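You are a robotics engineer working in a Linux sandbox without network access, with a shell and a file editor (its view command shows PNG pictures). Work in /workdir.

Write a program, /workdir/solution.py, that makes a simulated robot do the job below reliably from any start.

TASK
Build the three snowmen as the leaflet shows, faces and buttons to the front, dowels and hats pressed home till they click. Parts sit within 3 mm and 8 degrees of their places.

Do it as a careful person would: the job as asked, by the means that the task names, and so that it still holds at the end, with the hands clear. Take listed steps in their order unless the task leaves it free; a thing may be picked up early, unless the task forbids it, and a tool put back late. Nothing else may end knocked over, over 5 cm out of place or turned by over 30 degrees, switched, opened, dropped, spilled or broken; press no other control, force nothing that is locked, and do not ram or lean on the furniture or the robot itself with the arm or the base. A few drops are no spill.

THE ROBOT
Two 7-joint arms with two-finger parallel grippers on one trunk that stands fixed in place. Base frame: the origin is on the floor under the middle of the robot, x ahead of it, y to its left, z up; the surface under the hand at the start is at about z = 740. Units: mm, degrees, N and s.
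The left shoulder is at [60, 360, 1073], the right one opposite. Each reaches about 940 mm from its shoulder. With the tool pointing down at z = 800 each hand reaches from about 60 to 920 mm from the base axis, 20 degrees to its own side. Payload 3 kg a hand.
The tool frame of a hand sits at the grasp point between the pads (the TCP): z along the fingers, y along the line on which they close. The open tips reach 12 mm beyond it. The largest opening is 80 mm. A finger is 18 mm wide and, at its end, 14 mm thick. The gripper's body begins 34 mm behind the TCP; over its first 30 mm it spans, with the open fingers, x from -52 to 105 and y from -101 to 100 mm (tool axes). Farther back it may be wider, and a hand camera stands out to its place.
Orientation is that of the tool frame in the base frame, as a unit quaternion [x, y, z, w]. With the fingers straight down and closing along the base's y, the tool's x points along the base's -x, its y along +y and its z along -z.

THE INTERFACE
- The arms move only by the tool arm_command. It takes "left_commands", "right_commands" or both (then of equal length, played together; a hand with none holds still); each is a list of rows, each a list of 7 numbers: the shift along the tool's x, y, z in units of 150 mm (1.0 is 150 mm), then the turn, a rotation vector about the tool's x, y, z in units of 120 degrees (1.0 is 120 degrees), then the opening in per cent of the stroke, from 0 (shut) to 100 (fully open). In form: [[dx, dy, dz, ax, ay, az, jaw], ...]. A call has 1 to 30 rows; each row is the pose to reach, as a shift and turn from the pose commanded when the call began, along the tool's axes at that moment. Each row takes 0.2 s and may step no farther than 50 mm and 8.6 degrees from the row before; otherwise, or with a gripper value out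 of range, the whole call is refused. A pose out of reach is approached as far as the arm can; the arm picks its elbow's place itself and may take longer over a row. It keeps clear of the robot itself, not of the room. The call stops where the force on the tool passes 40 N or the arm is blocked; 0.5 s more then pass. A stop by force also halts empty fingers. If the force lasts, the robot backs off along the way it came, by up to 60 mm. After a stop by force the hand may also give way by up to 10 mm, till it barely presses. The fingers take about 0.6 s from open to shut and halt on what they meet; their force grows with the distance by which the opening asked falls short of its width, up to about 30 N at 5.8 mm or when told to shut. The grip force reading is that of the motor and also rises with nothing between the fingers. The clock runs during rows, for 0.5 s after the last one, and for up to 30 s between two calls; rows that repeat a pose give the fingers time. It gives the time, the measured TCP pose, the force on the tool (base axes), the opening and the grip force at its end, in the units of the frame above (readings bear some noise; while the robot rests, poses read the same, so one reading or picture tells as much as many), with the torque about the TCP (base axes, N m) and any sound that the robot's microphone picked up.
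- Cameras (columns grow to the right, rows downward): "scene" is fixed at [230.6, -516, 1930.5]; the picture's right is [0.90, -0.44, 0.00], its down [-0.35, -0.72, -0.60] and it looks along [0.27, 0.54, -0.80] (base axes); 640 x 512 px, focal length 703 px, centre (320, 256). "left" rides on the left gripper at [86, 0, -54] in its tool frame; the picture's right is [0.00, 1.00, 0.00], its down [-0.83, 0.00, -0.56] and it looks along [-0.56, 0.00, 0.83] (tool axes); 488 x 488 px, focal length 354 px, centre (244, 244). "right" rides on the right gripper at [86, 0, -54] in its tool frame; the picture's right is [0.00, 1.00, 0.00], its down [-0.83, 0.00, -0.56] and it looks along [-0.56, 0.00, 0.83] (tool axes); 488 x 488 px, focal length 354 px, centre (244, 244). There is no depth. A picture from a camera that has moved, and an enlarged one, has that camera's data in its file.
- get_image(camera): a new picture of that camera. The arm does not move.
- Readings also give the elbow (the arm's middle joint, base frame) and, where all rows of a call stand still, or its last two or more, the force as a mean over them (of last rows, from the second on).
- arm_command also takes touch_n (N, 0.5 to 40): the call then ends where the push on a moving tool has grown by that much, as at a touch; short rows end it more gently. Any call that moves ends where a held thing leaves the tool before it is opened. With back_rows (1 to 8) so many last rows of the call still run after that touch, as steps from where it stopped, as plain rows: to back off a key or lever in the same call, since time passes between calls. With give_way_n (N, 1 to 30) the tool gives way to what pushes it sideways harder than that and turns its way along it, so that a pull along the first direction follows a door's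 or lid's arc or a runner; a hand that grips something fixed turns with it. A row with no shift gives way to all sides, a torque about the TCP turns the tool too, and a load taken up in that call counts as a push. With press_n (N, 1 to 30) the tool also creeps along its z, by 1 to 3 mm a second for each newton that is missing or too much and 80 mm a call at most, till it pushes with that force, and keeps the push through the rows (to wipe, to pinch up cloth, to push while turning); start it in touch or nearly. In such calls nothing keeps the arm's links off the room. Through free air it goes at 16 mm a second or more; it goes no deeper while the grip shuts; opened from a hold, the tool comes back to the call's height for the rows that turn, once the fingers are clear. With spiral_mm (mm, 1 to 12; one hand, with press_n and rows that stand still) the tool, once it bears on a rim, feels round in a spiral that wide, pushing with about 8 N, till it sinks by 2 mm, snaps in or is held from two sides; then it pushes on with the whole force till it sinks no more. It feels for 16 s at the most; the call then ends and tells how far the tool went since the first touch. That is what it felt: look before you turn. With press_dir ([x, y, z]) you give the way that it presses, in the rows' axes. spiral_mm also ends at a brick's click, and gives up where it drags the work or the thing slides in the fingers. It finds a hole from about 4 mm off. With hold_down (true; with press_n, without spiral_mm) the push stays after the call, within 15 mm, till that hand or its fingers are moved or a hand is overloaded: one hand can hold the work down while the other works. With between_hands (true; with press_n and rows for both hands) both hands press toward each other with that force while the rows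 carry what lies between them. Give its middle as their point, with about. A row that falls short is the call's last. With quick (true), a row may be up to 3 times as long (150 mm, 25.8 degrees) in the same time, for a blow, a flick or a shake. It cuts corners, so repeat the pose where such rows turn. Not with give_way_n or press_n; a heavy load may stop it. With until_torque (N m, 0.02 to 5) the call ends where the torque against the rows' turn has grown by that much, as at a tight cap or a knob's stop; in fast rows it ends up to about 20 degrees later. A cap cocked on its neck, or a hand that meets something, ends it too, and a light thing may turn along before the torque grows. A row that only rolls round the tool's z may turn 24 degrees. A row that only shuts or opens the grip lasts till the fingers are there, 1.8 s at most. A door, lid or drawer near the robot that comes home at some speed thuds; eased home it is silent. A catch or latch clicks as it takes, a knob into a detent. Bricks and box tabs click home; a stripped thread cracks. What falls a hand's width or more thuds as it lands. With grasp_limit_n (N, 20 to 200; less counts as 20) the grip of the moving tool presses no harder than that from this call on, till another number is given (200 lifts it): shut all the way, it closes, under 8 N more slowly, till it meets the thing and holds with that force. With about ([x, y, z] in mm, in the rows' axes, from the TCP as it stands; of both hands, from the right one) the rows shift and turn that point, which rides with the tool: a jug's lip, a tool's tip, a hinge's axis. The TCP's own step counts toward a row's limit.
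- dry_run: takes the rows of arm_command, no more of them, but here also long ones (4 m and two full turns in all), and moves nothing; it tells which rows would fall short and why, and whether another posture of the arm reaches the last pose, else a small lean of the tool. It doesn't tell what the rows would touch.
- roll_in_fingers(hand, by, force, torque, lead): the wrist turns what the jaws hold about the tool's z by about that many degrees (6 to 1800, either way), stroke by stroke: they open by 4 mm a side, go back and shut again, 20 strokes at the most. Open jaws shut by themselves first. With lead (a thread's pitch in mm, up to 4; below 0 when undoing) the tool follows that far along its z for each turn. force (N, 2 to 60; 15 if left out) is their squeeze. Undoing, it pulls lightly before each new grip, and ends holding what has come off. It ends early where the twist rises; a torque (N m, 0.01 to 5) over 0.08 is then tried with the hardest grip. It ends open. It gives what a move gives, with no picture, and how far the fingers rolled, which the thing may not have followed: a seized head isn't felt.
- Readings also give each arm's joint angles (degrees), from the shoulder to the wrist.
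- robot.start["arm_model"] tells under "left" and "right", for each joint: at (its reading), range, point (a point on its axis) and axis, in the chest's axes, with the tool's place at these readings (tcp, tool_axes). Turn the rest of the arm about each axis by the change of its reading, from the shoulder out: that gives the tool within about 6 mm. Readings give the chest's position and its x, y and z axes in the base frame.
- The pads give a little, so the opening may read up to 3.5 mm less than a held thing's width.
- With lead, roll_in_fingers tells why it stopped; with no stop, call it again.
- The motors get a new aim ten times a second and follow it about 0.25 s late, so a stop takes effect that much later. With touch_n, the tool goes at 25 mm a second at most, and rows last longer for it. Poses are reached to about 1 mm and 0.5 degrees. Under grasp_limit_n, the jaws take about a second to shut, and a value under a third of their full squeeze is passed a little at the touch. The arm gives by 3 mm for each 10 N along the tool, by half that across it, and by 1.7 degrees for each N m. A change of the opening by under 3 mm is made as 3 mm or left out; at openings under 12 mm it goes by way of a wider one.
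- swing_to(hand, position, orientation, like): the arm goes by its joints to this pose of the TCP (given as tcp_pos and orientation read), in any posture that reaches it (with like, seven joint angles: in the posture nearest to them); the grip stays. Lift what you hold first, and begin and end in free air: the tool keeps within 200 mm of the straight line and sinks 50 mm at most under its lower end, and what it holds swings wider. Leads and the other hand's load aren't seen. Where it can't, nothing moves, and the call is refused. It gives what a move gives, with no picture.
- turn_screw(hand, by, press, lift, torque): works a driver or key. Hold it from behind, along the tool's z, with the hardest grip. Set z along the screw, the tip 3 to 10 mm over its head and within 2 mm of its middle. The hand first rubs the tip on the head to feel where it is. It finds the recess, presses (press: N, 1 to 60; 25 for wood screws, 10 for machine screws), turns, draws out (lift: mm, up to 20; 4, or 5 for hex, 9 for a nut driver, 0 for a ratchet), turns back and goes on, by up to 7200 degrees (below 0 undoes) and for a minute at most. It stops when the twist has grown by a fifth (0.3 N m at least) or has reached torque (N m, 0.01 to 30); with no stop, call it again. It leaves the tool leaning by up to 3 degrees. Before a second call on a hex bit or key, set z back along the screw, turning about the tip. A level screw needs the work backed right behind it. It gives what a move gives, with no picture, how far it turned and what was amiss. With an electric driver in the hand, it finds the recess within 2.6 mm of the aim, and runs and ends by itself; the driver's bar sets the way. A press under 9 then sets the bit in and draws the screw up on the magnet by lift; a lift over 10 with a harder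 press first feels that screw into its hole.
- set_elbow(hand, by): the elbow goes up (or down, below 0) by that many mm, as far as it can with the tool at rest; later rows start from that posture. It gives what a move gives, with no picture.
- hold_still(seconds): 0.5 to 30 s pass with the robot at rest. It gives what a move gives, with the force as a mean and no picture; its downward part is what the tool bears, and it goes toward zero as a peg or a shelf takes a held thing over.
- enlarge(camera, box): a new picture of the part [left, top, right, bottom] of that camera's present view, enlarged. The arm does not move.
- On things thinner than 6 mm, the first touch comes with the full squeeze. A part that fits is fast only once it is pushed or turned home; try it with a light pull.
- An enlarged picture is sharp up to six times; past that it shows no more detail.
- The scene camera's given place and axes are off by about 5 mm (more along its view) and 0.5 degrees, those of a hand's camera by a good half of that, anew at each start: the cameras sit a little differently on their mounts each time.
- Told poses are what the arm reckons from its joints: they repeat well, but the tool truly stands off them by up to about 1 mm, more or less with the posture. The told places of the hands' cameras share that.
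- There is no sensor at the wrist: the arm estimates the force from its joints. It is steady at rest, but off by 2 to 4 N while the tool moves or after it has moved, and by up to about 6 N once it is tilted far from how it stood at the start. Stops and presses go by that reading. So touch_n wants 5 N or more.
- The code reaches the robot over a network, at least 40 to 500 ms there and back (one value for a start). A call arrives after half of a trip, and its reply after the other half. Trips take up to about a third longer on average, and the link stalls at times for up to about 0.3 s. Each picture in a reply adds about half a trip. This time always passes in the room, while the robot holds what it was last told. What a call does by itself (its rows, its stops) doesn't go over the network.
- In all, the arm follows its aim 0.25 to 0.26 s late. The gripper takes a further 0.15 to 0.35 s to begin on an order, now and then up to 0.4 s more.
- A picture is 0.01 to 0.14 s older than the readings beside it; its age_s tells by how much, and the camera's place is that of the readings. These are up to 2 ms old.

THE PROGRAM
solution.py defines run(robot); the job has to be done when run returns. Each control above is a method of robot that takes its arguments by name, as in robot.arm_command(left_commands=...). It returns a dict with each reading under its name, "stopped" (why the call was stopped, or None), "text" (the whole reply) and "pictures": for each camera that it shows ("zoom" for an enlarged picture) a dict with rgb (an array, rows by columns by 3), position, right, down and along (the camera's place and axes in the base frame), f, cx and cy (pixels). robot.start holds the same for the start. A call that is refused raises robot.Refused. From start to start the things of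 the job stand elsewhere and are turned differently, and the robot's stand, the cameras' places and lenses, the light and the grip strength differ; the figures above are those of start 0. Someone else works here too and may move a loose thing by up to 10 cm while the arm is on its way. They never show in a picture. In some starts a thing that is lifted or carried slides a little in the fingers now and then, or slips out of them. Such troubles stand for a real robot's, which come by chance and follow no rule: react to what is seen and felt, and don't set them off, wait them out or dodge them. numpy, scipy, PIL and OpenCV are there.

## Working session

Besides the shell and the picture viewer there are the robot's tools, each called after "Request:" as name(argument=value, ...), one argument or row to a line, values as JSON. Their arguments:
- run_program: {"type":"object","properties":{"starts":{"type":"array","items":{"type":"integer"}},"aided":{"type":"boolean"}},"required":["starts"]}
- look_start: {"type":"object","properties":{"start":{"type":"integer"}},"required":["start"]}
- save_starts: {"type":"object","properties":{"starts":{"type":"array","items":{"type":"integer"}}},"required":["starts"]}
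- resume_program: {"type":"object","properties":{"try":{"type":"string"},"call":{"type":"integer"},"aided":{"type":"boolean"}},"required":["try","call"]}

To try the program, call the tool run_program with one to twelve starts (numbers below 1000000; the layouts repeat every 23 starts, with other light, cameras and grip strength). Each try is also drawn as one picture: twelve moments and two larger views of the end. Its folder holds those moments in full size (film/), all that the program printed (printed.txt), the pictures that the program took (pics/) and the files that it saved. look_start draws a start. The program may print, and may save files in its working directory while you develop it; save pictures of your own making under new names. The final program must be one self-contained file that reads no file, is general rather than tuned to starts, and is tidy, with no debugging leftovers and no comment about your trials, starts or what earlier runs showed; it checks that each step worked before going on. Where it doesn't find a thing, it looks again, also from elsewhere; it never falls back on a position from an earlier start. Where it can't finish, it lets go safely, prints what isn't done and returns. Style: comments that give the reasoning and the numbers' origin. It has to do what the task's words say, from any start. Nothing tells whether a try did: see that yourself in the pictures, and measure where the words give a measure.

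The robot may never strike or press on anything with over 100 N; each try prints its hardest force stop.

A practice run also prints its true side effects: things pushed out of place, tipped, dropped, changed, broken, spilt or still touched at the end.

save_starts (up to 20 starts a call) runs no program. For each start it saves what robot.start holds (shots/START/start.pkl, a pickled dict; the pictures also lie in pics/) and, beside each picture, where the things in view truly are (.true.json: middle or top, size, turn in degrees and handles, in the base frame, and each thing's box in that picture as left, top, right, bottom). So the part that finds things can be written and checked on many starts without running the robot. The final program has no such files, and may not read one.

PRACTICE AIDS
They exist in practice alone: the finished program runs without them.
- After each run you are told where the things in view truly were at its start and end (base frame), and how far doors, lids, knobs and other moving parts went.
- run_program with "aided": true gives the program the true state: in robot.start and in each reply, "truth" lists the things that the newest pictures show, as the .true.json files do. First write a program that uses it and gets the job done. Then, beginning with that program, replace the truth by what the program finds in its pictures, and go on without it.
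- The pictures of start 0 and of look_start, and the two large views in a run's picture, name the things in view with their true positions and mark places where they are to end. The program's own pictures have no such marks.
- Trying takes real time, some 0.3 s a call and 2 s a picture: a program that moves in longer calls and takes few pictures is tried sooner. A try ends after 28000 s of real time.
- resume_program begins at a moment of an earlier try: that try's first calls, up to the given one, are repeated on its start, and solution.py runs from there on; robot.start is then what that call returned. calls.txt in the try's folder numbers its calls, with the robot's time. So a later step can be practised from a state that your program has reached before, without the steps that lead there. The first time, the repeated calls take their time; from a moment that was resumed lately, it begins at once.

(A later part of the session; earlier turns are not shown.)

Request:
run_program(
  starts=[46,48,49,50,51,55,56,64,65,66,53,60],
  aided=true,
)

```text
start 46: the program ran to its end; ended at 2130 s after 1195 calls; force stops 1, the hardest at 40 N; side effects: none; picture: runs/017_start46/film.png
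truly, at the start (base frame, mm): red buttoned ball middle [660.0, 556.0, 774.0], turned -52.0 degrees; red buttoned belly middle [511.0, 280.0, 769.0], turned 79.0 degrees; red scarf ring middle [745.0, 176.0, 760.0], turned -90.0 degrees; red cheeked head middle [634.0, 403.0, 765.0], turned 162.0 degrees; green buttoned ball middle [526.0, 444.0, 770.0], turned -106.0 degrees; green buttoned belly middle [762.0, 634.0, 757.0], turned 167.0 degrees; green scarf ring middle [745.0, 106.0, 760.0], turned -90.0 degrees; green cheeked head middle [636.0, 662.0, 754.0], turned -156.0 degrees; blue buttoned ball middle [681.0, 326.0, 767.0], turned -167.0 degrees; blue buttoned belly middle [704.0, 382.0, 764.0], turned -13.0 degrees; blue scarf ring middle [745.0, 246.0, 760.0], turned -90.0 degrees; blue cheeked head middle [551.0, 378.0, 761.0], turned -53.0 degrees; red tipped dowel middle [745.0, -144.0, 830.0], turned -90.0 degrees; red banded hat middle [615.0, -184.0, 762.0], turned -90.0 degrees; green tipped dowel middle [745.0, -204.0, 822.0], turned -90.0 degrees; green banded hat middle [595.0, -34.0, 761.0], turned -90.0 degrees
truly, at the end (base frame, mm): red buttoned ball middle [600.0, 262.0, 794.0], turned -90.0 degrees; red buttoned belly middle [600.0, 262.0, 839.0], turned -91.0 degrees; red scarf ring middle [600.0, 262.0, 863.0], turned -9.0 degrees; red cheeked head middle [595.0, 262.0, 883.0], turned -91.0 degrees; green buttoned ball middle [600.0, 172.0, 790.0], turned -92.0 degrees; green buttoned belly middle [600.0, 172.0, 828.0], turned -90.0 degrees; green scarf ring middle [600.0, 172.0, 850.0], turned -58.0 degrees; green cheeked head middle [594.0, 172.0, 868.0], turned -90.0 degrees; blue buttoned ball middle [599.0, 89.0, 787.0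], turned -89.0 degrees; blue buttoned belly middle [600.0, 89.0, 819.0], turned -91.0 degrees; blue scarf ring middle [600.0, 89.0, 837.0], turned -102.0 degrees; blue cheeked head middle [594.0, 89.0, 854.0], turned -90.0 degrees; red banded hat middle [600.0, 261.0, 913.0], turned -86.0 degrees; green banded hat middle [600.0, 173.0, 894.0], turned -120.0 degrees; blue tipped dowel middle [600.0, 89.0, 815.0], turned -58.0 degrees; blue banded hat middle [600.0, 89.0, 877.0], turned -97.0 degrees
truly, parts that move: stock room door turns from 0 (shut) to 100 (open) degrees: 90.7 at the start, 90.7 to 90.7 on the way, 90.7 at the end
The red dowel: dropped on purpose
The red dowel: it cannot be put there as it is held
While setting down the red dowel: it cannot be put there as it is held
The red dowel: the fingers did not close on it
The red dowel: no grasp is free
The red dowel: no grasp is free
The red dowel: it cannot be put there as it is held
While setting down the red dowel: it cannot be put there as it is held
The red dowel: no free way for the arm
The red dowel: the fingers did not close on it
While looking for the red dowel: no free way for the arm
The red dowel: it cannot be put there as it is held
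While setting down the red dowel: it cannot be put there as it is held
The red dowel: the fingers did not close on it
The red dowel: the fingers did not close on it
The green dowel: dropped on purpose
The blue dowel: dropped on purpose
The green belly: it sits 0.0 mm high and 6 degrees turned
The red scarf: dropped on purpose
The red head: dropped on purpose
The green head: dropped on purpose
The green hat: dropped on purpose
The green hat: the snowman leans
The blue hat: dropped on purpose
All three snowmen are built.

start 48: the program ran to its end; ended at 1515 s after 899 calls; force stops 0; side effects: none; picture: runs/017_start48/film.png
truly, at the start (base frame, mm): red buttoned ball middle [752.0, 328.0, 774.0], turned 127.0 degrees; red buttoned belly middle [537.0, 358.0, 769.0], turned -150.0 degrees; red scarf ring middle [745.0, 176.0, 760.0], turned -90.0 degrees; red cheeked head middle [775.0, 429.0, 765.0], turned -44.0 degrees; green buttoned ball middle [491.0, 550.0, 770.0], turned -79.0 degrees; green buttoned belly middle [775.0, 536.0, 766.0], turned 34.0 degrees; green scarf ring middle [745.0, 106.0, 760.0], turned -90.0 degrees; green cheeked head middle [770.0, 592.0, 763.0], turned -90.0 degrees; blue buttoned ball middle [686.0, 644.0, 758.0], turned -17.0 degrees; blue buttoned belly middle [639.0, 459.0, 764.0], turned -26.0 degrees; blue scarf ring middle [745.0, 246.0, 760.0], turned -90.0 degrees; blue cheeked head middle [606.0, 381.0, 761.0], turned -53.0 degrees; red tipped dowel middle [745.0, -144.0, 830.0], turned -90.0 degrees; red banded hat middle [597.0, -168.0, 762.0], turned 179.0 degrees; green tipped dowel middle [745.0, -204.0, 822.0], turned -90.0 degrees; green banded hat middle [595.0, -34.0, 761.0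], turned -90.0 degrees
truly, at the end (base frame, mm): red buttoned ball middle [600.0, 261.0, 794.0], turned -92.0 degrees; red buttoned belly middle [600.0, 261.0, 839.0], turned -89.0 degrees; red scarf ring middle [600.0, 261.0, 863.0], turned -88.0 degrees; red cheeked head middle [595.0, 261.0, 883.0], turned -89.0 degrees; green buttoned ball middle [600.0, 171.0, 790.0], turned -90.0 degrees; green buttoned belly middle [600.0, 171.0, 828.0], turned -89.0 degrees; green scarf ring middle [600.0, 171.0, 850.0], turned -72.0 degrees; green cheeked head middle [595.0, 171.0, 868.0], turned -90.0 degrees; blue buttoned ball middle [601.0, 88.0, 787.0], turned -90.0 degrees; blue buttoned belly middle [600.0, 88.0, 819.0], turned -89.0 degrees; blue scarf ring middle [600.0, 88.0, 837.0], turned -77.0 degrees; blue cheeked head middle [595.0, 88.0, 854.0], turned -89.0 degrees; red banded hat middle [600.0, 261.0, 913.0], turned 179.0 degrees; green banded hat middle [599.0, 171.0, 894.0], turned -52.0 degrees; blue banded hat middle [600.0, 88.0, 877.0], turned 116.0 degrees; stock room door middle [635.0, -618.0, 999.0], turned to 92.0 degrees (shut 0.0, open 100.0)
truly, parts that move: stock room door turns from 0 (shut) to 100 (open) degrees: 92 at the start, 92 to 92 on the way, 92 at the end
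The blue dowel: dropped on purpose
The red belly: dropped on purpose
The red scarf: dropped on purpose
The green scarf: dropped on purpose
The blue scarf: dropped on purpose
The blue hat: dropped on purpose
The blue hat: the snowman leans
The green hat: the snowman leans
All three snowmen are built.

start 49: the program ran to its end; ended at 1300 s after 774 calls; force stops 0; side effects: none; picture: runs/017_start49/film.png
truly, at the start (base frame, mm): red buttoned ball middle [770.0, 456.0, 774.0], turned -77.0 degrees; red buttoned belly middle [422.0, 260.0, 760.0], turned -85.0 degrees; red scarf ring middle [745.0, 126.0, 760.0], turned -90.0 degrees; red cheeked head middle [712.0, 594.0, 756.0], turned 159.0 degrees; green buttoned ball middle [497.0, 152.0, 770.0], turned 23.0 degrees; green buttoned belly middle [627.0, 406.0, 766.0], turned -168.0 degrees; green scarf ring middle [745.0, 56.0, 760.0], turned -90.0 degrees; green cheeked head middle [686.0, 302.0, 763.0], turned -50.0 degrees; blue buttoned ball middle [769.0, 285.0, 767.0], turned -172.0 degrees; blue buttoned belly middle [769.0, 390.0, 764.0], turned -168.0 degrees; blue scarf ring middle [745.0, 196.0, 760.0], turned -90.0 degrees; blue cheeked head middle [532.0, 343.0, 761.0], turned -109.0 degrees; red tipped dowel middle [745.0, -194.0, 830.0], turned -90.0 degrees; red banded hat middle [615.0, -234.0, 762.0], turned -90.0 degrees; green tipped dowel middle [745.0, -254.0, 822.0], turned -90.0 degrees; green banded hat middle [575.0, -105.0, 761.0], turned 140.0 degrees
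truly, at the end (base frame, mm): red buttoned ball middle [601.0, 211.0, 794.0], turned -87.0 degrees; red buttoned belly middle [601.0, 211.0, 839.0], turned -91.0 degrees; red scarf ring middle [601.0, 211.0, 863.0], turned -122.0 degrees; red cheeked head middle [595.0, 211.0, 883.0], turned -90.0 degrees; green buttoned ball middle [601.0, 121.0, 790.0], turned -90.0 degrees; green buttoned belly middle [601.0, 121.0, 828.0], turned -90.0 degrees; green scarf ring middle [601.0, 121.0, 850.0], turned -58.0 degrees; green cheeked head middle [595.0, 121.0, 868.0], turned -90.0 degrees; blue buttoned ball middle [601.0, 38.0, 787.0], turned -90.0 degrees; blue buttoned belly middle [602.0, 38.0, 819.0], turned -90.0 degrees; blue scarf ring middle [602.0, 38.0, 837.0], turned -116.0 degrees; blue cheeked head middle [596.0, 39.0, 854.0], turned -91.0 degrees; red banded hat middle [600.0, 210.0, 913.0], turned -12.0 degrees; green tipped dowel middle [600.0, 121.0, 823.0], turned -75.0 degrees; green banded hat middle [600.0, 121.0, 894.0], turned 171.0 degrees; blue tipped dowel middle [601.0, 38.0, 815.0], turned -64.0 degrees
The blue dowel: dropped on purpose
The blue ball: dropped on purpose
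The red belly: dropped on purpose
All three snowmen are built.

start 50: the program ran to its end; ended at 2003 s after 1225 calls; force stops 0; side effects: none; picture: runs/017_start50/film.png
truly, at the start (base frame, mm): red buttoned ball middle [744.0, 545.0, 774.0], turned 101.0 degrees; red buttoned belly middle [615.0, 438.0, 769.0], turned -17.0 degrees; red scarf ring middle [795.0, 126.0, 760.0], turned -90.0 degrees; red cheeked head middle [782.0, 344.0, 765.0], turned 105.0 degrees; green buttoned ball middle [539.0, 503.0, 770.0], turned 137.0 degrees; green buttoned belly middle [826.0, 513.0, 766.0], turned 160.0 degrees; green scarf ring middle [795.0, 56.0, 760.0], turned -90.0 degrees; green cheeked head middle [693.0, 350.0, 763.0], turned 62.0 degrees; blue buttoned ball middle [884.0, 349.0, 758.0], turned -75.0 degrees; blue buttoned belly middle [710.0, 421.0, 764.0], turned -52.0 degrees; blue scarf ring middle [795.0, 196.0, 760.0], turned -90.0 degrees; blue cheeked head middle [581.0, 367.0, 761.0], turned -168.0 degrees; red tipped dowel middle [795.0, -194.0, 830.0], turned -90.0 degrees; red banded hat middle [665.0, -234.0, 762.0], turned -90.0 degrees; green tipped dowel middle [795.0, -254.0, 822.0], turned -90.0 degrees; green banded hat middle [645.0, -84.0, 761.0], turned -90.0 degrees
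truly, at the end (base frame, mm): red buttoned ball middle [649.0, 211.0, 794.0], turned -90.0 degrees; red buttoned belly middle [649.0, 211.0, 839.0], turned -90.0 degrees; red scarf ring middle [650.0, 211.0, 863.0], turned -110.0 degrees; red cheeked head middle [644.0, 211.0, 883.0], turned -90.0 degrees; green buttoned ball middle [649.0, 121.0, 790.0], turned -91.0 degrees; green buttoned belly middle [649.0, 121.0, 828.0], turned -89.0 degrees; green scarf ring middle [649.0, 121.0, 850.0], turned -114.0 degrees; green cheeked head middle [643.0, 121.0, 868.0], turned -90.0 degrees; blue buttoned ball middle [650.0, 38.0, 787.0], turned -90.0 degrees; blue buttoned belly middle [650.0, 38.0, 819.0], turned -89.0 degrees; blue scarf ring middle [650.0, 38.0, 837.0], turned -135.0 degrees; blue cheeked head middle [645.0, 38.0, 854.0], turned -89.0 degrees; red banded hat middle [649.0, 211.0, 913.0], turned 83.0 degrees; green banded hat middle [649.0, 121.0, 894.0], turned -50.0 degrees; blue tipped dowel middle [650.0, 38.0, 815.0], turned -84.0 degrees; blue banded hat middle [650.0, 38.0, 876.0], turned -112.0 degrees
The red dowel: dropped on purpose
The red dowel: it does not go in
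While setting down the red dowel: it cannot be put there as it is held
The red dowel: it cannot be put there as it is held
While setting down the red dowel: it cannot be put there as it is held
The blue ball: dropped on purpose
The blue ball: it sits 0.0 mm high and 6 degrees turned
The green belly: dropped on purpose
The red scarf: dropped on purpose
The blue scarf: dropped on purpose
The red head: stopped (left hand): the held thing left the tool; the commanded pose is now the measured one
The red head: stopped (left hand): the held thing left the tool; the commanded pose is now the measured one
The red hat: dropped on purpose
The green hat: the snowman leans
The blue hat: dropped on purpose
All three snowmen are built.

start 51: the program ran to its end; ended at 1058 s after 723 calls; force stops 0; side effects: none; picture: runs/017_start51/film.png
truly, at the start (base frame, mm): red buttoned ball middle [684.0, 644.0, 765.0], turned 71.0 degrees; red buttoned belly middle [560.0, 343.0, 769.0], turned 173.0 degrees; red scarf ring middle [795.0, 176.0, 760.0], turned -90.0 degrees; red cheeked head middle [723.0, 537.0, 765.0], turned -114.0 degrees; green buttoned ball middle [612.0, 545.0, 770.0], turned -91.0 degrees; green buttoned belly middle [778.0, 391.0, 766.0], turned 0.0 degrees; green scarf ring middle [795.0, 106.0, 760.0], turned -90.0 degrees; green cheeked head middle [753.0, 452.0, 763.0], turned -139.0 degrees; blue buttoned ball middle [844.0, 383.0, 767.0], turned -102.0 degrees; blue buttoned belly middle [841.0, 652.0, 755.0], turned 174.0 degrees; blue scarf ring middle [795.0, 246.0, 760.0], turned -90.0 degrees; blue cheeked head middle [548.0, 445.0, 761.0], turned -62.0 degrees; red tipped dowel middle [795.0, -144.0, 830.0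], turned -90.0 degrees; red banded hat middle [665.0, -184.0, 762.0], turned -90.0 degrees; green tipped dowel middle [795.0, -204.0, 822.0], turned -90.0 degrees; green banded hat middle [645.0, -34.0, 761.0], turned -90.0 degrees
truly, at the end (base frame, mm): red buttoned ball middle [651.0, 261.0, 794.0], turned -89.0 degrees; green buttoned ball middle [651.0, 171.0, 790.0], turned -90.0 degrees; green buttoned belly middle [651.0, 171.0, 828.0], turned -90.0 degrees; green scarf ring middle [651.0, 171.0, 850.0], turned -63.0 degrees; green cheeked head middle [645.0, 171.0, 868.0], turned -90.0 degrees; blue buttoned ball middle [650.0, 88.0, 787.0], turned -90.0 degrees; blue buttoned belly middle [650.0, 88.0, 819.0], turned -89.0 degrees; blue scarf ring middle [650.0, 88.0, 837.0], turned -108.0 degrees; blue cheeked head middle [644.0, 88.0, 854.0], turned -90.0 degrees; green banded hat middle [650.0, 171.0, 894.0], turned -61.0 degrees; blue banded hat middle [649.0, 88.0, 877.0], turned -77.0 degrees; stock room door middle [685.0, -618.0, 999.0], turned to 92.0 degrees (shut 0.0, open 100.0); guest towel middle [804.0, -386.0, 756.0], its own corners [[679.0, -314.0, 741.0], [681.0, -485.0, 741.0], [722.0, -500.0, 741.0], [711.0, -296.0, 741.0]], 30% lying open
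truly, parts that move: stock room door turns from 0 (shut) to 100 (open) degrees: 92 at the start, 92 to 92 on the way, 92 at the end
The red scarf: it did not come up with the hand
The blue scarf: it did not come up with the hand
The green hat: the snowman leans
The blue hat: the snowman leans
All three snowmen are built.

start 55: the program ran to its end; ended at 1616 s after 1002 calls; force stops 0; side effects: none; picture: runs/017_start55/film.png
truly, at the start (base frame, mm): red buttoned ball middle [700.0, 443.0, 774.0], turned -138.0 degrees; red buttoned belly middle [495.0, 131.0, 760.0], turned -137.0 degrees; red scarf ring middle [795.0, 126.0, 760.0], turned -90.0 degrees; red cheeked head middle [687.0, 345.0, 765.0], turned 175.0 degrees; green buttoned ball middle [545.0, 224.0, 770.0], turned 46.0 degrees; green buttoned belly middle [830.0, 539.0, 766.0], turned 50.0 degrees; green scarf ring middle [795.0, 56.0, 760.0], turned -90.0 degrees; green cheeked head middle [792.0, 613.0, 754.0], turned -127.0 degrees; blue buttoned ball middle [781.0, 343.0, 767.0], turned 54.0 degrees; blue buttoned belly middle [783.0, 407.0, 764.0], turned 85.0 degrees; blue scarf ring middle [795.0, 196.0, 760.0], turned -90.0 degrees; blue cheeked head middle [563.0, 494.0, 761.0], turned -53.0 degrees; red tipped dowel middle [795.0, -194.0, 830.0], turned -90.0 degrees; red banded hat middle [645.0, -220.0, 762.0], turned 42.0 degrees; green tipped dowel middle [795.0, -254.0, 822.0], turned -90.0 degrees; green banded hat middle [645.0, -84.0, 761.0], turned -90.0 degrees
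truly, at the end (base frame, mm): red buttoned ball middle [650.0, 212.0, 794.0], turned -90.0 degrees; red buttoned belly middle [650.0, 212.0, 839.0], turned -90.0 degrees; red scarf ring middle [650.0, 212.0, 863.0], turned -105.0 degrees; red cheeked head middle [645.0, 212.0, 883.0], turned -90.0 degrees; green buttoned ball middle [650.0, 122.0, 790.0], turned -90.0 degrees; green buttoned belly middle [650.0, 122.0, 828.0], turned -91.0 degrees; green scarf ring middle [650.0, 122.0, 850.0], turned -112.0 degrees; green cheeked head middle [645.0, 122.0, 868.0], turned -90.0 degrees; blue buttoned ball middle [650.0, 39.0, 787.0], turned -89.0 degrees; blue buttoned belly middle [650.0, 39.0, 819.0], turned -90.0 degrees; blue scarf ring middle [650.0, 39.0, 837.0], turned -116.0 degrees; blue cheeked head middle [645.0, 39.0, 854.0], turned -91.0 degrees; red banded hat middle [650.0, 212.0, 913.0], turned 68.0 degrees; green banded hat middle [650.0, 122.0, 894.0], turned -96.0 degrees; blue banded hat middle [650.0, 39.0, 876.0], turned -112.0 degrees; stock room door middle [685.0, -668.0, 999.0], turned to 92.0 degrees (shut 0.0, open 100.0)
truly, parts that move: stock room door turns from 0 (shut) to 100 (open) degrees: 92 at the start, 92 to 92 on the way, 92 at the end
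The red dowel: stopped (right hand): the held thing left the tool; the commanded pose is now the measured one
The blue dowel: it is no longer where it was
The blue dowel: dropped on purpose
The blue dowel: it cannot be put there as it is held
While setting down the blue dowel: it cannot be put there as it is held
The red ball: dropped on purpose
The green belly: stopped (left hand): the held thing left the tool; the commanded pose is now the measured one
The red scarf: dropped on purpose
The blue scarf: dropped on purpose
The red hat: dropped on purpose
The red hat: something is in the way of the fingers
The red hat: the snowman leans
The green hat: dropped on purpose
The blue hat: dropped on purpose
The green hat: the snowman leans
All three snowmen are built.

start 56: the program ran to its end; ended at 1572 s after 940 calls; force stops 0; side effects: none; picture: runs/017_start56/film.png
truly, at the start (base frame, mm): red buttoned ball middle [717.0, 504.0, 774.0], turned -3.0 degrees; red buttoned belly middle [550.0, 362.0, 769.0], turned 102.0 degrees; red scarf ring middle [795.0, 176.0, 760.0], turned -90.0 degrees; red cheeked head middle [829.0, 648.0, 756.0], turned 72.0 degrees; green buttoned ball middle [546.0, 231.0, 770.0], turned -9.0 degrees; green buttoned belly middle [810.0, 525.0, 766.0], turned 38.0 degrees; green scarf ring middle [795.0, 106.0, 760.0], turned -90.0 degrees; green cheeked head middle [735.0, 393.0, 763.0], turned 20.0 degrees; blue buttoned ball middle [800.0, 386.0, 767.0], turned -136.0 degrees; blue buttoned belly middle [674.0, 647.0, 755.0], turned 5.0 degrees; blue scarf ring middle [795.0, 246.0, 760.0], turned -90.0 degrees; blue cheeked head middle [658.0, 361.0, 761.0], turned 170.0 degrees; red tipped dowel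 middle [795.0, -144.0, 830.0], turned -90.0 degrees; red banded hat middle [665.0, -184.0, 762.0], turned -90.0 degrees; green tipped dowel middle [795.0, -204.0, 822.0], turned -90.0 degrees; green banded hat middle [645.0, -56.0, 761.0], turned 151.0 degrees
truly, at the end (base frame, mm): red buttoned ball middle [650.0, 260.0, 794.0], turned -90.0 degrees; red buttoned belly middle [650.0, 261.0, 839.0], turned -90.0 degrees; red scarf ring middle [650.0, 261.0, 863.0], turned -114.0 degrees; red cheeked head middle [644.0, 261.0, 883.0], turned -91.0 degrees; green buttoned ball middle [651.0, 171.0, 790.0], turned -90.0 degrees; green buttoned belly middle [650.0, 171.0, 828.0], turned -90.0 degrees; green scarf ring middle [650.0, 172.0, 850.0], turned -120.0 degrees; green cheeked head middle [645.0, 171.0, 868.0], turned -90.0 degrees; blue buttoned ball middle [651.0, 88.0, 787.0], turned -90.0 degrees; blue buttoned belly middle [650.0, 88.0, 819.0], turned -90.0 degrees; blue scarf ring middle [650.0, 88.0, 837.0], turned -120.0 degrees; blue cheeked head middle [645.0, 88.0, 854.0], turned -90.0 degrees; red banded hat middle [650.0, 262.0, 913.0], turned -85.0 degrees; green banded hat middle [650.0, 172.0, 894.0], turned -103.0 degrees; blue banded hat middle [650.0, 89.0, 877.0], turned -119.0 degrees; stock room door middle [685.0, -618.0, 999.0], turned to 92.0 degrees (shut 0.0, open 100.0)
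truly, parts that move: stock room door turns from 0 (shut) to 100 (open) degrees: 92 at the start, 92 to 92 on the way, 92 at the end
The red dowel: dropped on purpose
The red dowel: it sits 6.4 mm high and 0 degrees turned
The red dowel: it is no longer where it was
The green dowel: dropped on purpose
The green belly: it sits 0.0 mm high and 11 degrees turned
The green scarf: it has slipped out
The green head: dropped on purpose
The red hat: dropped on purpose
The green hat: the snowman leans
The blue hat: dropped on purpose
The blue hat: the snowman leans
The blue hat: the snowman leans
The green hat: the snowman leans
The red hat: the snowman leans
All three snowmen are built.

start 64: the program ran to its end; ended at 1361 s after 850 calls; force stops 0; side effects: none; picture: runs/017_start64/film.png
truly, at the start (base frame, mm): red buttoned ball middle [640.0, 588.0, 774.0], turned 75.0 degrees; red buttoned belly middle [487.0, 214.0, 769.0], turned 7.0 degrees; red scarf ring middle [745.0, 176.0, 760.0], turned -90.0 degrees; red cheeked head middle [727.0, 469.0, 765.0], turned 169.0 degrees; green buttoned ball middle [588.0, 511.0, 770.0], turned 7.0 degrees; green buttoned belly middle [763.0, 575.0, 766.0], turned -4.0 degrees; green scarf ring middle [745.0, 106.0, 760.0], turned -90.0 degrees; green cheeked head middle [654.0, 353.0, 763.0], turned 50.0 degrees; blue buttoned ball middle [650.0, 442.0, 767.0], turned 74.0 degrees; blue buttoned belly middle [728.0, 650.0, 755.0], turned 102.0 degrees; blue scarf ring middle [745.0, 246.0, 760.0], turned -90.0 degrees; blue cheeked head middle [401.0, 569.0, 752.0], turned 170.0 degrees; red tipped dowel middle [745.0, -144.0, 830.0], turned -90.0 degrees; red banded hat middle [615.0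, -184.0, 762.0], turned -90.0 degrees; green tipped dowel middle [745.0, -204.0, 822.0], turned -90.0 degrees; green banded hat middle [603.0, -25.0, 761.0], turned 1.0 degrees
truly, at the end (base frame, mm): red buttoned ball middle [601.0, 261.0, 794.0], turned -89.0 degrees; red buttoned belly middle [601.0, 261.0, 839.0], turned -90.0 degrees; red scarf ring middle [601.0, 261.0, 863.0], turned 11.0 degrees; red cheeked head middle [596.0, 261.0, 883.0], turned -91.0 degrees; green buttoned ball middle [601.0, 171.0, 790.0], turned -89.0 degrees; green buttoned belly middle [600.0, 171.0, 828.0], turned -90.0 degrees; green scarf ring middle [600.0, 171.0, 850.0], turned -61.0 degrees; green cheeked head middle [595.0, 172.0, 868.0], turned -90.0 degrees; blue buttoned ball middle [600.0, 88.0, 787.0], turned -90.0 degrees; blue buttoned belly middle [600.0, 88.0, 819.0], turned -90.0 degrees; blue scarf ring middle [600.0, 88.0, 837.0], turned -32.0 degrees; blue cheeked head middle [594.0, 87.0, 854.0], turned -90.0 degrees; red banded hat middle [601.0, 261.0, 913.0], turned -54.0 degrees; green banded hat middle [599.0, 171.0, 894.0], turned -3.0 degrees; blue banded hat middle [600.0, 88.0, 877.0], turned -101.0 degrees; stock room door middle [635.0, -618.0, 999.0], turned to 92.0 degrees (shut 0.0, open 100.0)
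truly, parts that move: stock room door turns from 0 (shut) to 100 (open) degrees: 92 at the start, 92 to 92 on the way, 92 at the end
The green dowel: dropped on purpose
The red ball: dropped on purpose
The red belly: it is no longer where it was
The red scarf: dropped on purpose
The blue scarf: dropped on purpose
The red hat: dropped on purpose
The green hat: dropped on purpose
The green hat: the snowman leans
The blue hat: the snowman leans
All three snowmen are built.

start 65: the program ran to its end; ended at 1612 s after 852 calls; force stops 0; side effects: none; picture: runs/017_start65/film.png
truly, at the start (base frame, mm): red buttoned ball middle [767.0, 561.0, 774.0], turned -164.0 degrees; red buttoned belly middle [417.0, 548.0, 762.0], turned 74.0 degrees; red scarf ring middle [795.0, 126.0, 760.0], turned -90.0 degrees; red cheeked head middle [745.0, 268.0, 765.0], turned 92.0 degrees; green buttoned ball middle [639.0, 469.0, 770.0], turned -84.0 degrees; green buttoned belly middle [678.0, 599.0, 757.0], turned -93.0 degrees; green scarf ring middle [795.0, 56.0, 760.0], turned -90.0 degrees; green cheeked head middle [831.0, 489.0, 763.0], turned 136.0 degrees; blue buttoned ball middle [729.0, 386.0, 767.0], turned 101.0 degrees; blue buttoned belly middle [729.0, 470.0, 764.0], turned -25.0 degrees; blue scarf ring middle [795.0, 196.0, 760.0], turned -90.0 degrees; blue cheeked head middle [543.0, 428.0, 761.0], turned -43.0 degrees; red tipped dowel middle [795.0, -194.0, 830.0], turned -90.0 degrees; red banded hat middle [665.0, -234.0, 762.0], turned -90.0 degrees; green tipped dowel middle [795.0, -254.0, 822.0], turned -90.0 degrees; green banded hat middle [640.0, -94.0, 761.0], turned 99.0 degrees
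truly, at the end (base frame, mm): red buttoned ball middle [650.0, 211.0, 794.0], turned -90.0 degrees; red buttoned belly middle [650.0, 211.0, 839.0], turned -90.0 degrees; red scarf ring middle [650.0, 211.0, 863.0], turned -120.0 degrees; red cheeked head middle [645.0, 211.0, 883.0], turned -90.0 degrees; green buttoned ball middle [650.0, 121.0, 790.0], turned -90.0 degrees; green buttoned belly middle [650.0, 121.0, 828.0], turned -92.0 degrees; green scarf ring middle [650.0, 121.0, 850.0], turned -121.0 degrees; green cheeked head middle [644.0, 121.0, 868.0], turned -91.0 degrees; blue buttoned ball middle [650.0, 38.0, 787.0], turned -92.0 degrees; blue buttoned belly middle [650.0, 38.0, 819.0], turned -90.0 degrees; blue scarf ring middle [650.0, 39.0, 837.0], turned -124.0 degrees; blue cheeked head middle [645.0, 38.0, 854.0], turned -90.0 degrees; red banded hat middle [650.0, 211.0, 913.0], turned -38.0 degrees; green banded hat middle [649.0, 121.0, 894.0], turned 142.0 degrees; blue tipped dowel middle [650.0, 38.0, 815.0], turned -70.0 degrees; blue banded hat middle [650.0, 39.0, 876.0], turned -101.0 degrees
The green dowel: dropped on purpose
The green ball: it has slipped out
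The red scarf: dropped on purpose
The green scarf: dropped on purpose
The blue scarf: dropped on purpose
The red hat: the snowman leans
The green hat: the snowman leans
The blue hat: dropped on purpose
All three snowmen are built.

start 66: the program ran to its end; ended at 1434 s after 858 calls; force stops 0; side effects: none; picture: runs/017_start66/film.png
truly, at the start (base frame, mm): red buttoned ball middle [661.0, 608.0, 774.0], turned 166.0 degrees; red buttoned belly middle [467.0, 548.0, 762.0], turned -21.0 degrees; red scarf ring middle [745.0, 176.0, 760.0], turned -90.0 degrees; red cheeked head middle [775.0, 356.0, 765.0], turned -139.0 degrees; green buttoned ball middle [510.0, 473.0, 770.0], turned 110.0 degrees; green buttoned belly middle [743.0, 605.0, 766.0], turned 104.0 degrees; green scarf ring middle [745.0, 106.0, 760.0], turned -90.0 degrees; green cheeked head middle [658.0, 440.0, 763.0], turned 68.0 degrees; blue buttoned ball middle [680.0, 317.0, 767.0], turned -102.0 degrees; blue buttoned belly middle [782.0, 428.0, 764.0], turned -17.0 degrees; blue scarf ring middle [745.0, 246.0, 760.0], turned -90.0 degrees; blue cheeked head middle [566.0, 552.0, 761.0], turned -46.0 degrees; red tipped dowel middle [745.0, -144.0, 830.0], turned -90.0 degrees; red banded hat middle [615.0, -184.0, 762.0], turned -90.0 degrees; green tipped dowel middle [745.0, -204.0, 822.0], turned -90.0 degrees; green banded hat middle [595.0, -34.0, 761.0], turned -90.0 degrees
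truly, at the end (base frame, mm): red buttoned ball middle [601.0, 261.0, 794.0], turned -90.0 degrees; green buttoned ball middle [601.0, 171.0, 790.0], turned -90.0 degrees; green buttoned belly middle [600.0, 171.0, 829.0], turned -89.0 degrees; green cheeked head middle [594.0, 170.0, 868.0], turned -89.0 degrees; blue buttoned ball middle [600.0, 88.0, 787.0], turned -90.0 degrees; blue buttoned belly middle [601.0, 88.0, 819.0], turned -90.0 degrees; blue scarf ring middle [600.0, 88.0, 837.0], turned -89.0 degrees; blue cheeked head middle [595.0, 89.0, 854.0], turned -90.0 degrees; green banded hat middle [599.0, 170.0, 894.0], turned -53.0 degrees; blue banded hat middle [600.0, 89.0, 877.0], turned 44.0 degrees; stock room door middle [635.0, -618.0, 999.0], turned to 92.0 degrees (shut 0.0, open 100.0); guest towel middle [754.0, -386.0, 756.0], its own corners [[629.0, -314.0, 741.0], [631.0, -485.0, 741.0], [672.0, -500.0, 741.0], [661.0, -296.0, 741.0]], 30% lying open
truly, parts that move: stock room door turns from 0 (shut) to 100 (open) degrees: 92 at the start, 92 to 92 on the way, 92 at the end
The green dowel: dropped on purpose
The red ball: dropped on purpose
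The red scarf: dropped on purpose
The blue scarf: it did not come up with the hand
While setting down the blue scarf: dropped on purpose
The red hat: dropped on purpose
The green hat: dropped on purpose
The blue hat: the snowman leans
All three snowmen are built.

start 53: the program ran to its end; ended at 1115 s after 741 calls; force stops 0; side effects: none; picture: runs/017_start53/film.png
truly, at the start (base frame, mm): red buttoned ball middle [663.0, 616.0, 774.0], turned -153.0 degrees; red buttoned belly middle [568.0, 279.0, 769.0], turned 115.0 degrees; red scarf ring middle [795.0, 226.0, 760.0], turned -90.0 degrees; red cheeked head middle [679.0, 420.0, 765.0], turned -72.0 degrees; green buttoned ball middle [568.0, 493.0, 770.0], turned 28.0 degrees; green buttoned belly middle [724.0, 515.0, 766.0], turned 160.0 degrees; green scarf ring middle [795.0, 156.0, 760.0], turned -90.0 degrees; green cheeked head middle [750.0, 701.0, 754.0], turned -41.0 degrees; blue buttoned ball middle [850.0, 434.0, 767.0], turned 93.0 degrees; blue buttoned belly middle [836.0, 694.0, 755.0], turned -150.0 degrees; blue scarf ring middle [795.0, 296.0, 760.0], turned -90.0 degrees; blue cheeked head middle [540.0, 565.0, 761.0], turned 6.0 degrees; red tipped dowel middle [795.0, -94.0, 830.0], turned -90.0 degrees; red banded hat middle [665.0, -134.0, 762.0], turned -90.0 degrees; green tipped dowel middle [795.0, -154.0, 822.0], turned -90.0 degrees; green banded hat middle [649.0, 3.0, 761.0], turned -54.0 degrees
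truly, at the end (base frame, mm): red buttoned ball middle [650.0, 312.0, 794.0], turned -90.0 degrees; red buttoned belly middle [650.0, 311.0, 839.0], turned -90.0 degrees; red scarf ring middle [650.0, 312.0, 863.0], turned -59.0 degrees; red cheeked head middle [645.0, 312.0, 883.0], turned -90.0 degrees; green buttoned ball middle [650.0, 221.0, 790.0], turned -90.0 degrees; green buttoned belly middle [650.0, 221.0, 828.0], turned -90.0 degrees; green scarf ring middle [650.0, 221.0, 850.0], turned -61.0 degrees; green cheeked head middle [644.0, 221.0, 868.0], turned -90.0 degrees; blue buttoned ball middle [650.0, 138.0, 787.0], turned -90.0 degrees; blue buttoned belly middle [650.0, 138.0, 819.0], turned -90.0 degrees; blue scarf ring middle [650.0, 138.0, 837.0], turned -98.0 degrees; blue cheeked head middle [644.0, 138.0, 854.0], turned -89.0 degrees; red banded hat middle [650.0, 311.0, 913.0], turned -177.0 degrees; green tipped dowel middle [649.0, 221.0, 823.0], turned -28.0 degrees; green banded hat middle [649.0, 220.0, 894.0], turned -19.0 degrees; blue tipped dowel middle [649.0, 138.0, 816.0], turned -61.0 degrees
The green ball: it sits 0.0 mm high and 6 degrees turned
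The green belly: stopped (left hand): the held thing left the tool; the commanded pose is now the measured one
The green belly: it sits 0.0 mm high and 13 degrees turned
The green head: it is no longer where it was
The blue hat: stopped (right hand): the held thing left the tool; the commanded pose is now the measured one
All three snowmen are built.

start 60: the program ran to its end; ended at 1385 s after 856 calls; force stops 0; side effects: none; picture: runs/017_start60/film.png
truly, at the start (base frame, mm): red buttoned ball middle [703.0, 584.0, 774.0], turned 132.0 degrees; red buttoned belly middle [475.0, 183.0, 760.0], turned -111.0 degrees; red scarf ring middle [795.0, 176.0, 760.0], turned -90.0 degrees; red cheeked head middle [770.0, 446.0, 765.0], turned 18.0 degrees; green buttoned ball middle [536.0, 359.0, 770.0], turned -47.0 degrees; green buttoned belly middle [822.0, 575.0, 766.0], turned 50.0 degrees; green scarf ring middle [795.0, 106.0, 760.0], turned -90.0 degrees; green cheeked head middle [702.0, 364.0, 763.0], turned 139.0 degrees; blue buttoned ball middle [781.0, 340.0, 767.0], turned 150.0 degrees; blue buttoned belly middle [875.0, 391.0, 756.0], turned 145.0 degrees; blue scarf ring middle [795.0, 246.0, 760.0], turned -90.0 degrees; blue cheeked head middle [623.0, 388.0, 761.0], turned 60.0 degrees; red tipped dowel middle [795.0, -144.0, 830.0], turned -90.0 degrees; red banded hat middle [665.0, -184.0, 762.0], turned -90.0 degrees; green tipped dowel middle [795.0, -204.0, 822.0], turned -90.0 degrees; green banded hat middle [655.0, -40.0, 761.0], turned 101.0 degrees
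truly, at the end (base frame, mm): red buttoned ball middle [650.0, 262.0, 794.0], turned -90.0 degrees; red buttoned belly middle [650.0, 262.0, 839.0], turned -89.0 degrees; red scarf ring middle [650.0, 261.0, 863.0], turned -65.0 degrees; red cheeked head middle [645.0, 261.0, 883.0], turned -88.0 degrees; green buttoned ball middle [650.0, 172.0, 790.0], turned -89.0 degrees; green buttoned belly middle [650.0, 171.0, 828.0], turned -89.0 degrees; green scarf ring middle [650.0, 172.0, 850.0], turned -55.0 degrees; green cheeked head middle [645.0, 171.0, 868.0], turned -91.0 degrees; blue buttoned ball middle [650.0, 88.0, 787.0], turned -90.0 degrees; blue buttoned belly middle [650.0, 88.0, 819.0], turned -90.0 degrees; blue scarf ring middle [650.0, 88.0, 837.0], turned -86.0 degrees; blue cheeked head middle [644.0, 88.0, 854.0], turned -90.0 degrees; red banded hat middle [650.0, 262.0, 913.0], turned 3.0 degrees; green banded hat middle [651.0, 172.0, 894.0], turned 64.0 degrees; blue banded hat middle [650.0, 88.0, 877.0], turned -104.0 degrees; stock room door middle [685.0, -618.0, 999.0], turned to 92.0 degrees (shut 0.0, open 100.0)
truly, parts that move: stock room door turns from 0 (shut) to 100 (open) degrees: 92 at the start, 92 to 92 on the way, 92 at the end
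The green dowel: dropped on purpose
The green dowel: the fingers did not close on it
The green belly: dropped on purpose
The blue belly: dropped on purpose
The red scarf: dropped on purpose
The blue scarf: dropped on purpose
The red hat: dropped on purpose
The blue hat: dropped on purpose
The blue hat: the snowman leans
All three snowmen are built.
```

```bash
cd /workdir; cat tmp/dv.sh; sed -n '1,200p' runs/017_start46/dev.txt | cut -c1-230 | awk '/build red dowel True/{exit} {print}' | grep -v "survey\|calibrate" | head -130
```

```text
#!/bin/bash
# dv.sh run pattern-from [n]
grep -v survey /workdir/runs/$1/dev.txt | awk -v p="$2" 'f||$0~p{f=1;print}' | grep -v "lift $\|approach cost\| enter $\|set_down $\|survey\|clicked False" | sed 's/arm_command stopped: stopped in//; s/the force on the tool change.\?//; s/  */ /g' | cut -c1-175 | head -${3:-60}
[41-41] t59 examine red dowel [ 743.6 -143.2  892. ] tilt 0.2 yaw 90.0 | T [745.0, -144.0, 830.0] 0 -90.0
[41-46] t70 grasp red dowel right on_its_seat cost 3 [83, 30, 0] hold [0.1 0.  2.9] w 7.4/8.0
[46-47] t71 lift 
DROP red dowel 0.2 [ 142. -315.  988.]
[47-50] t75 enter TROUBLE dropped on purpose
[51-53] t80 release red dowel [ 740.  -140.   988.1] tilt 0.3 yaw -7.6 | T [815.0, -175.0, 761.0] 103 27.0
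[53-58] t88 inspect red dowel [599.2 262.1 894. ] tilt 0.0 yaw -90.2 | T [815.0, -175.0, 761.0] 103 27.0 high 0.0 it is not on its snowman
[63-72] t108 examine_part red dowel at [ 259. -386.  760.] -> red dowel [ 860.8 -212.6  747.4] tilt 104.0 yaw 161.0 | T [815.0, -175.0, 761.0] 103 27.0
[72-78] t123 grasp red dowel right on_the_table cost 120 [138, 3, 15] hold [-43.8   0.   19.2] w 6.8/8.0
[78-79] t124 lift 
[79-79] t124 approach TROUBLE it cannot be put there as it is held
[79-79] t124 set_down TROUBLE it cannot be put there as it is held
[80-80] t126 approach TROUBLE it cannot be put there as it is held
[80-80] t126 set_down TROUBLE it cannot be put there as it is held
[83-85] t136 release red dowel [ 859.9 -212.1  747.8] tilt 103.9 yaw -177.2 | T [815.0, -175.0, 761.0] 103 27.0
[85-91] t144 examine_part red dowel at [ 262. -387.  748.] -> red dowel [ 861.8 -212.8  746.5] tilt 118.1 yaw -180.0 | T [815.0, -175.0, 761.0] 103 27.0
[85-91] t144 examine red dowel [ 859.9 -212.1  747.8] tilt 103.9 yaw -177.2 | T [815.0, -175.0, 761.0] 103 27.0 removed
[91-100] t163 grasp TROUBLE the fingers did not close on it
[100-106] t170 examine_part red dowel at [ 265. -390.  747.] -> red dowel [ 861.8 -212.8  746.8] tilt 120.5 yaw -177.7 | T [815.0, -175.0, 761.0] 103 27.0
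[100-106] t170 examine red dowel [ 863.  -215.2  746.5] tilt 118.1 yaw 179.9 | T [815.0, -175.0, 761.0] 103 27.0 removed
[116-124] t204 examine_part red dowel at [ 264. -388.  747.] -> red dowel [ 862.  -213.1  745.2] tilt 103.2 yaw 159.5 | T [815.0, -175.0, 761.0] 103 27.0
[116-124] t204 examine red dowel [ 861.7 -212.7  746.8] tilt 120.6 yaw -177.8 | T [815.0, -175.0, 761.0] 103 27.0 removed
[127-127] t212 make_room red dowel
[133-141] t239 examine_part red dowel at [ 263. -387.  745.] -> red dowel [ 862.2 -213.1  745.3] tilt 103.2 yaw 154.1 | T [815.0, -175.0, 761.0] 103 27.0
[133-141] t239 examine red dowel [ 861.1 -212.3  745.2] tilt 103.3 yaw 159.5 | T [815.0, -175.0, 761.0] 103 27.0 removed
[141-148] t254 grasp red dowel right on_the_table cost 116 [137, 2, 15] hold [-44.6   0.   18.9] w 7.0/8.0
[148-149] t255 lift 
[149-149] t255 approach TROUBLE it cannot be put there as it is held
[149-149] t255 set_down TROUBLE it cannot be put there as it is held
[150-150] t257 approach TROUBLE it cannot be put there as it is held
[150-150] t257 set_down TROUBLE it cannot be put there as it is held
   call 153 arm_command stopped: stopped in row 2 (right hand): the force on the tool changed []
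[153-155] t267 release red dowel [ 862.4 -213.3  745.2] tilt 103.4 yaw -179.2 | T [816.0, -175.0, 760.0] 103 27.0
[155-161] t275 examine_part red dowel at [ 264. -388.  745.] -> red dowel [ 862.6 -214.   747.1] tilt 117.1 yaw 178.8 | T [816.0, -175.0, 760.0] 103 27.0
[155-161] t275 examine red dowel [ 862.4 -213.3  745.2] tilt 103.4 yaw -179.2 | T [816.0, -175.0, 760.0] 103 27.0 removed
[161-161] t275 grasp TROUBLE no free way for the arm
[161-172] t302 grasp TROUBLE the fingers did not close on it
[172-172] t302 examine_part TROUBLE no free way for the arm
[172-172] t302 examine TROUBLE no free way for the arm
[176-188] t326 examine_part red dowel at [ 262. -387.  760.] -> red dowel [ 862.9 -213.4  745.7] tilt 103.2 yaw -149.3 | T [816.0, -175.0, 760.0] 103 27.0
[188-194] t340 grasp red dowel right on_the_table cost 118 [137, 2, 15] hold [-44.1   0.   19.2] w 7.0/8.0
[194-195] t342 lift 
[195-195] t342 approach TROUBLE it cannot be put there as it is held
[195-195] t342 set_down TROUBLE it cannot be put there as it is held
[196-196] t344 approach TROUBLE it cannot be put there as it is held
[196-196] t344 set_down TROUBLE it cannot be put there as it is held
   call 199 arm_command stopped: stopped in row 2 (right hand): the force on the tool changed []
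[199-201] t353 release red dowel [ 861.8 -212.8  746. ] tilt 103.3 yaw -179.3 | T [816.0, -175.0, 760.0] 103 27.0
[201-209] t365 examine_part red dowel at [ 264. -388.  746.] -> red dowel [ 863.5 -212.8  745.3] tilt 102.7 yaw 158.7 | T [816.0, -175.0, 760.0] 103 27.0
[201-209] t365 examine red dowel [ 861.8 -212.8  746. ] tilt 103.3 yaw -179.3 | T [816.0, -175.0, 760.0] 103 27.0 removed
[209-216] t381 grasp red dowel right on_the_table cost 112 [137, 1, 15] hold [-42.7   0.   20.2] w 6.8/8.0
[216-217] t382 lift 
[217-220] t390 approach cost 57.9
[221-221] t390 gauge_hold hold [-42.9  -0.3  19.8] axis [-0.978, 0.0, 0.21] w 6.8 tool [-165, -12, 0]
[222-224] t398 release red dowel [437.7 -83.8 744. ] tilt 90.3 yaw -83.7 | T [378.0, -100.0, 744.0] 90 105.0
[217-224] t398 set_down 
[224-230] t405 examine_part red dowel at [-161. -260.  744.] -> red dowel [436.6 -83.8 748.6] tilt 90.6 yaw 11.0 | T [378.0, -100.0, 744.0] 90 105.0
[224-230] t405 examine red dowel [437.7 -83.8 744. ] tilt 90.3 yaw -83.7 | T [378.0, -100.0, 744.0] 90 105.0 removed
   call 239 arm_command stopped: stopped in row 1 (right hand): the force on the tool passed  []
[230-241] t426 grasp TROUBLE the fingers did not close on it
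[241-245] t431 examine_part red dowel at [-160. -259.  749.] -> red dowel [434.8 -76.2 744. ] tilt 90.0 yaw 15.1 | T [375.0, -92.0, 744.0] 90 105.0
[241-245] t431 examine red dowel [438.1 -83.5 748.6] tilt 90.6 yaw 11.3 | T [375.0, -92.0, 744.0] 90 105.0 removed
[245-252] t445 grasp TROUBLE the fingers did not close on it
[41-252] t445 build red dowel False
[252-252] t445 examine green dowel [ 744.9 -203.4  873.9] tilt 0.9 yaw 90.0 | T [745.0, -204.0, 822.0] 0 -90.0
[252-257] t455 grasp green dowel right on_its_seat cost 2 [2, 17, 0] hold [-0.3  0.   2.8] w 7.4/8.0
[257-258] t456 lift 
   call 260 arm_command stopped:  ['heard: thud']
DROP green dowel 0.2 [ 127. -290.  958.]
[258-261] t460 enter TROUBLE dropped on purpose
[262-264] t467 release green dowel [ 725.4 -114.7  958.3] tilt 1.7 yaw -78.4 | T [732.0, -117.0, 817.0] 7 -81.0
[264-270] t478 inspect green dowel [599.  172.1 876. ] tilt 0.0 yaw -90.2 | T [732.0, -117.0, 817.0] 7 -81.0 high 0.0 it is not on its snowman
[274-288] t506 examine_part green dowel at [ 215. -293.  760.] -> None
[291-298] t524 examine_part green dowel at [  58. -140.  760.] -> green dowel [655.   37.4 753. ] tilt 90.0 yaw 63.7 | T [631.0, -9.0, 753.0] 90 154.0
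[298-303] t536 grasp green dowel left on_its_seat cost 43 [64, -24, 0] hold [ 51.5   0.  -10.9] w 6.8/8.0
[303-304] t537 lift 
[304-308] t543 approach cost 10.7
[309-309] t543 gauge_hold hold [ 51.4   0.8 -10.7] axis [0.916, 0.005, -0.402] w 6.8 tool [90, 66, 0]
[311-311] t544 gauge_hold hold [ 51.4   0.8 -10.7] axis [0.916, 0.005, -0.402] w 6.8 tool [90, 66, 0]
[308-311] t544 sight_guide [599.  172.1 770. ] [0.0, 0.0, 1.0]
[304-313] t548 enter 
   call 315 arm_command stopped:  ['heard: snap']
[316-318] t558 release green dowel [600.1 172.  861.7] tilt 0.0 yaw 0.0 | T [599.0, 172.0, 823.0] 1 -155.0
[313-318] t558 settle 
[252-318] t558 build green dowel True
[318-318] t558 examine blue dowel [746.2 -84.5 856.9] tilt 0.3 yaw 90.0 | T [745.0, -84.0, 814.0] 0 -90.0
[321-326] t576 grasp blue dowel right on_its_seat cost 3 [-180, 0, 0] hold [-0.   0.   3.1] w 7.4/8.0
[326-327] t577 lift 
DROP blue dowel 0.0 [ 148. -259.  912.]
[327-329] t580 enter TROUBLE dropped on purpose
[330-332] t586 release blue dowel [746.4 -83.9 911.8] tilt 0.2 yaw 90.0 | T [745.0, -84.0, 814.0] 0 -90.0
[332-336] t593 inspect blue dowel [598.7  89.1 859. ] tilt 0.0 yaw -90.2 | T [745.0, -84.0, 814.0] 0 -90.0 high 0.0 it is not on its snowman
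[341-341] t601 examine blue dowel [744. -83. 857.] tilt 0.9 yaw 90.0 | T [745.0, -84.0, 814.0] 0 -90.0
[341-347] t614 grasp blue dowel right on_its_seat cost 2 [104, 13, 0] hold [0.1 0.  2.8] w 7.4/8.0
[347-348] t615 lift 
[348-349] t616 approach cost 0.5
[350-350] t616 gauge_hold hold [-0.2 -0.3  2.3] axis [0.202, -0.003, -0.979] w 7.4 tool [135, 12, 0]
[352-352] t618 gauge_hold hold [-0.2 -0.3  2.3] axis [0.215, -0.006, -0.977] w 7.4 tool [135, 11, 0]
[349-352] t618 sight_guide [598.5  89.2 770. ] [0.0, 0.0, 1.0]
[348-354] t622 enter 
   call 356 arm_command stopped: stopped in row 14 (right hand): the force on the tool change ['heard: snap']
[357-359] t631 release blue dowel [598.1  89.  858.6] tilt 0.3 yaw 44.8 | T [745.0, -84.0, 814.0] 0 -90.0
[354-359] t631 settle 
[318-359] t631 build blue dowel True
[364-376] t660 examine_part red dowel at [  21. -345.  760.] -> None
[390-395] t691 examine_part red dowel at [-203. -316.  760.] -> red dowel [ 398.2 -147.1  743. ] tilt 88.6 yaw 18.5 | T [340.0, -164.0, 744.0] 90 105.0
[395-402] t706 grasp red dowel right on_the_table cost 82 [-165, -1, 0] hold [5.7 0.  9.9] w 6.7/8.0
[402-403] t707 lift 
[403-404] t709 approach cost 50.4
[405-405] t709 gauge_hold hold [ 5.7 -0.3  9.8] axis [-1.0, 0.002, 0.029] w 6.7 tool [180, 0, 0]
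[406-408] t716 release red dowel [ 438.3 -183.9  744.5] tilt 89.8 yaw 146.3 | T [377.0, -183.0, 744.0] 90 90.0
[403-408] t716 set_down 
[408-414] t724 examine_part red dowel at [-160. -360.  745.] -> red dowel [ 438.  -183.4  744. ] tilt 90.0 yaw -0.1 | T [377.0, -183.0, 744.0] 90 90.0
[408-414] t724 examine red dowel [ 438.3 -183.9  744.5] tilt 89.8 yaw 146.3 | T [377.0, -183.0, 744.0] 90 90.0 removed
[414-422] t741 grasp red dowel right on_its_seat cost 43 [0, -24, 0] hold [5.8 0.  9.5] w 6.8/8.0
[422-423] t743 lift 
[423-426] t749 approach cost 12.0
[427-427] t749 gauge_hold hold [ 5.7 -0.5  9.4] axis [0.913, 0.001, -0.407] w 6.8 tool [0, 66, 0]
[429-429] t750 gauge_hold hold [ 5.7 -0.5  9.4] axis [0.913, 0.002, -0.408] w 6.8 tool [0, 66, 0]
[426-429] t750 sight_guide [599.2 262.1 770. ] [0.0, 0.0, 1.0]
[423-431] t754 enter 
   call 433 arm_command stopped:  ['heard: snap']
[434-436] t764 release red dowel [599.6 261.8 882.2] tilt 0.2 yaw -90.1 | T [600.0, 261.0, 832.0] 0 45.0
[431-436] t764 settle 
```

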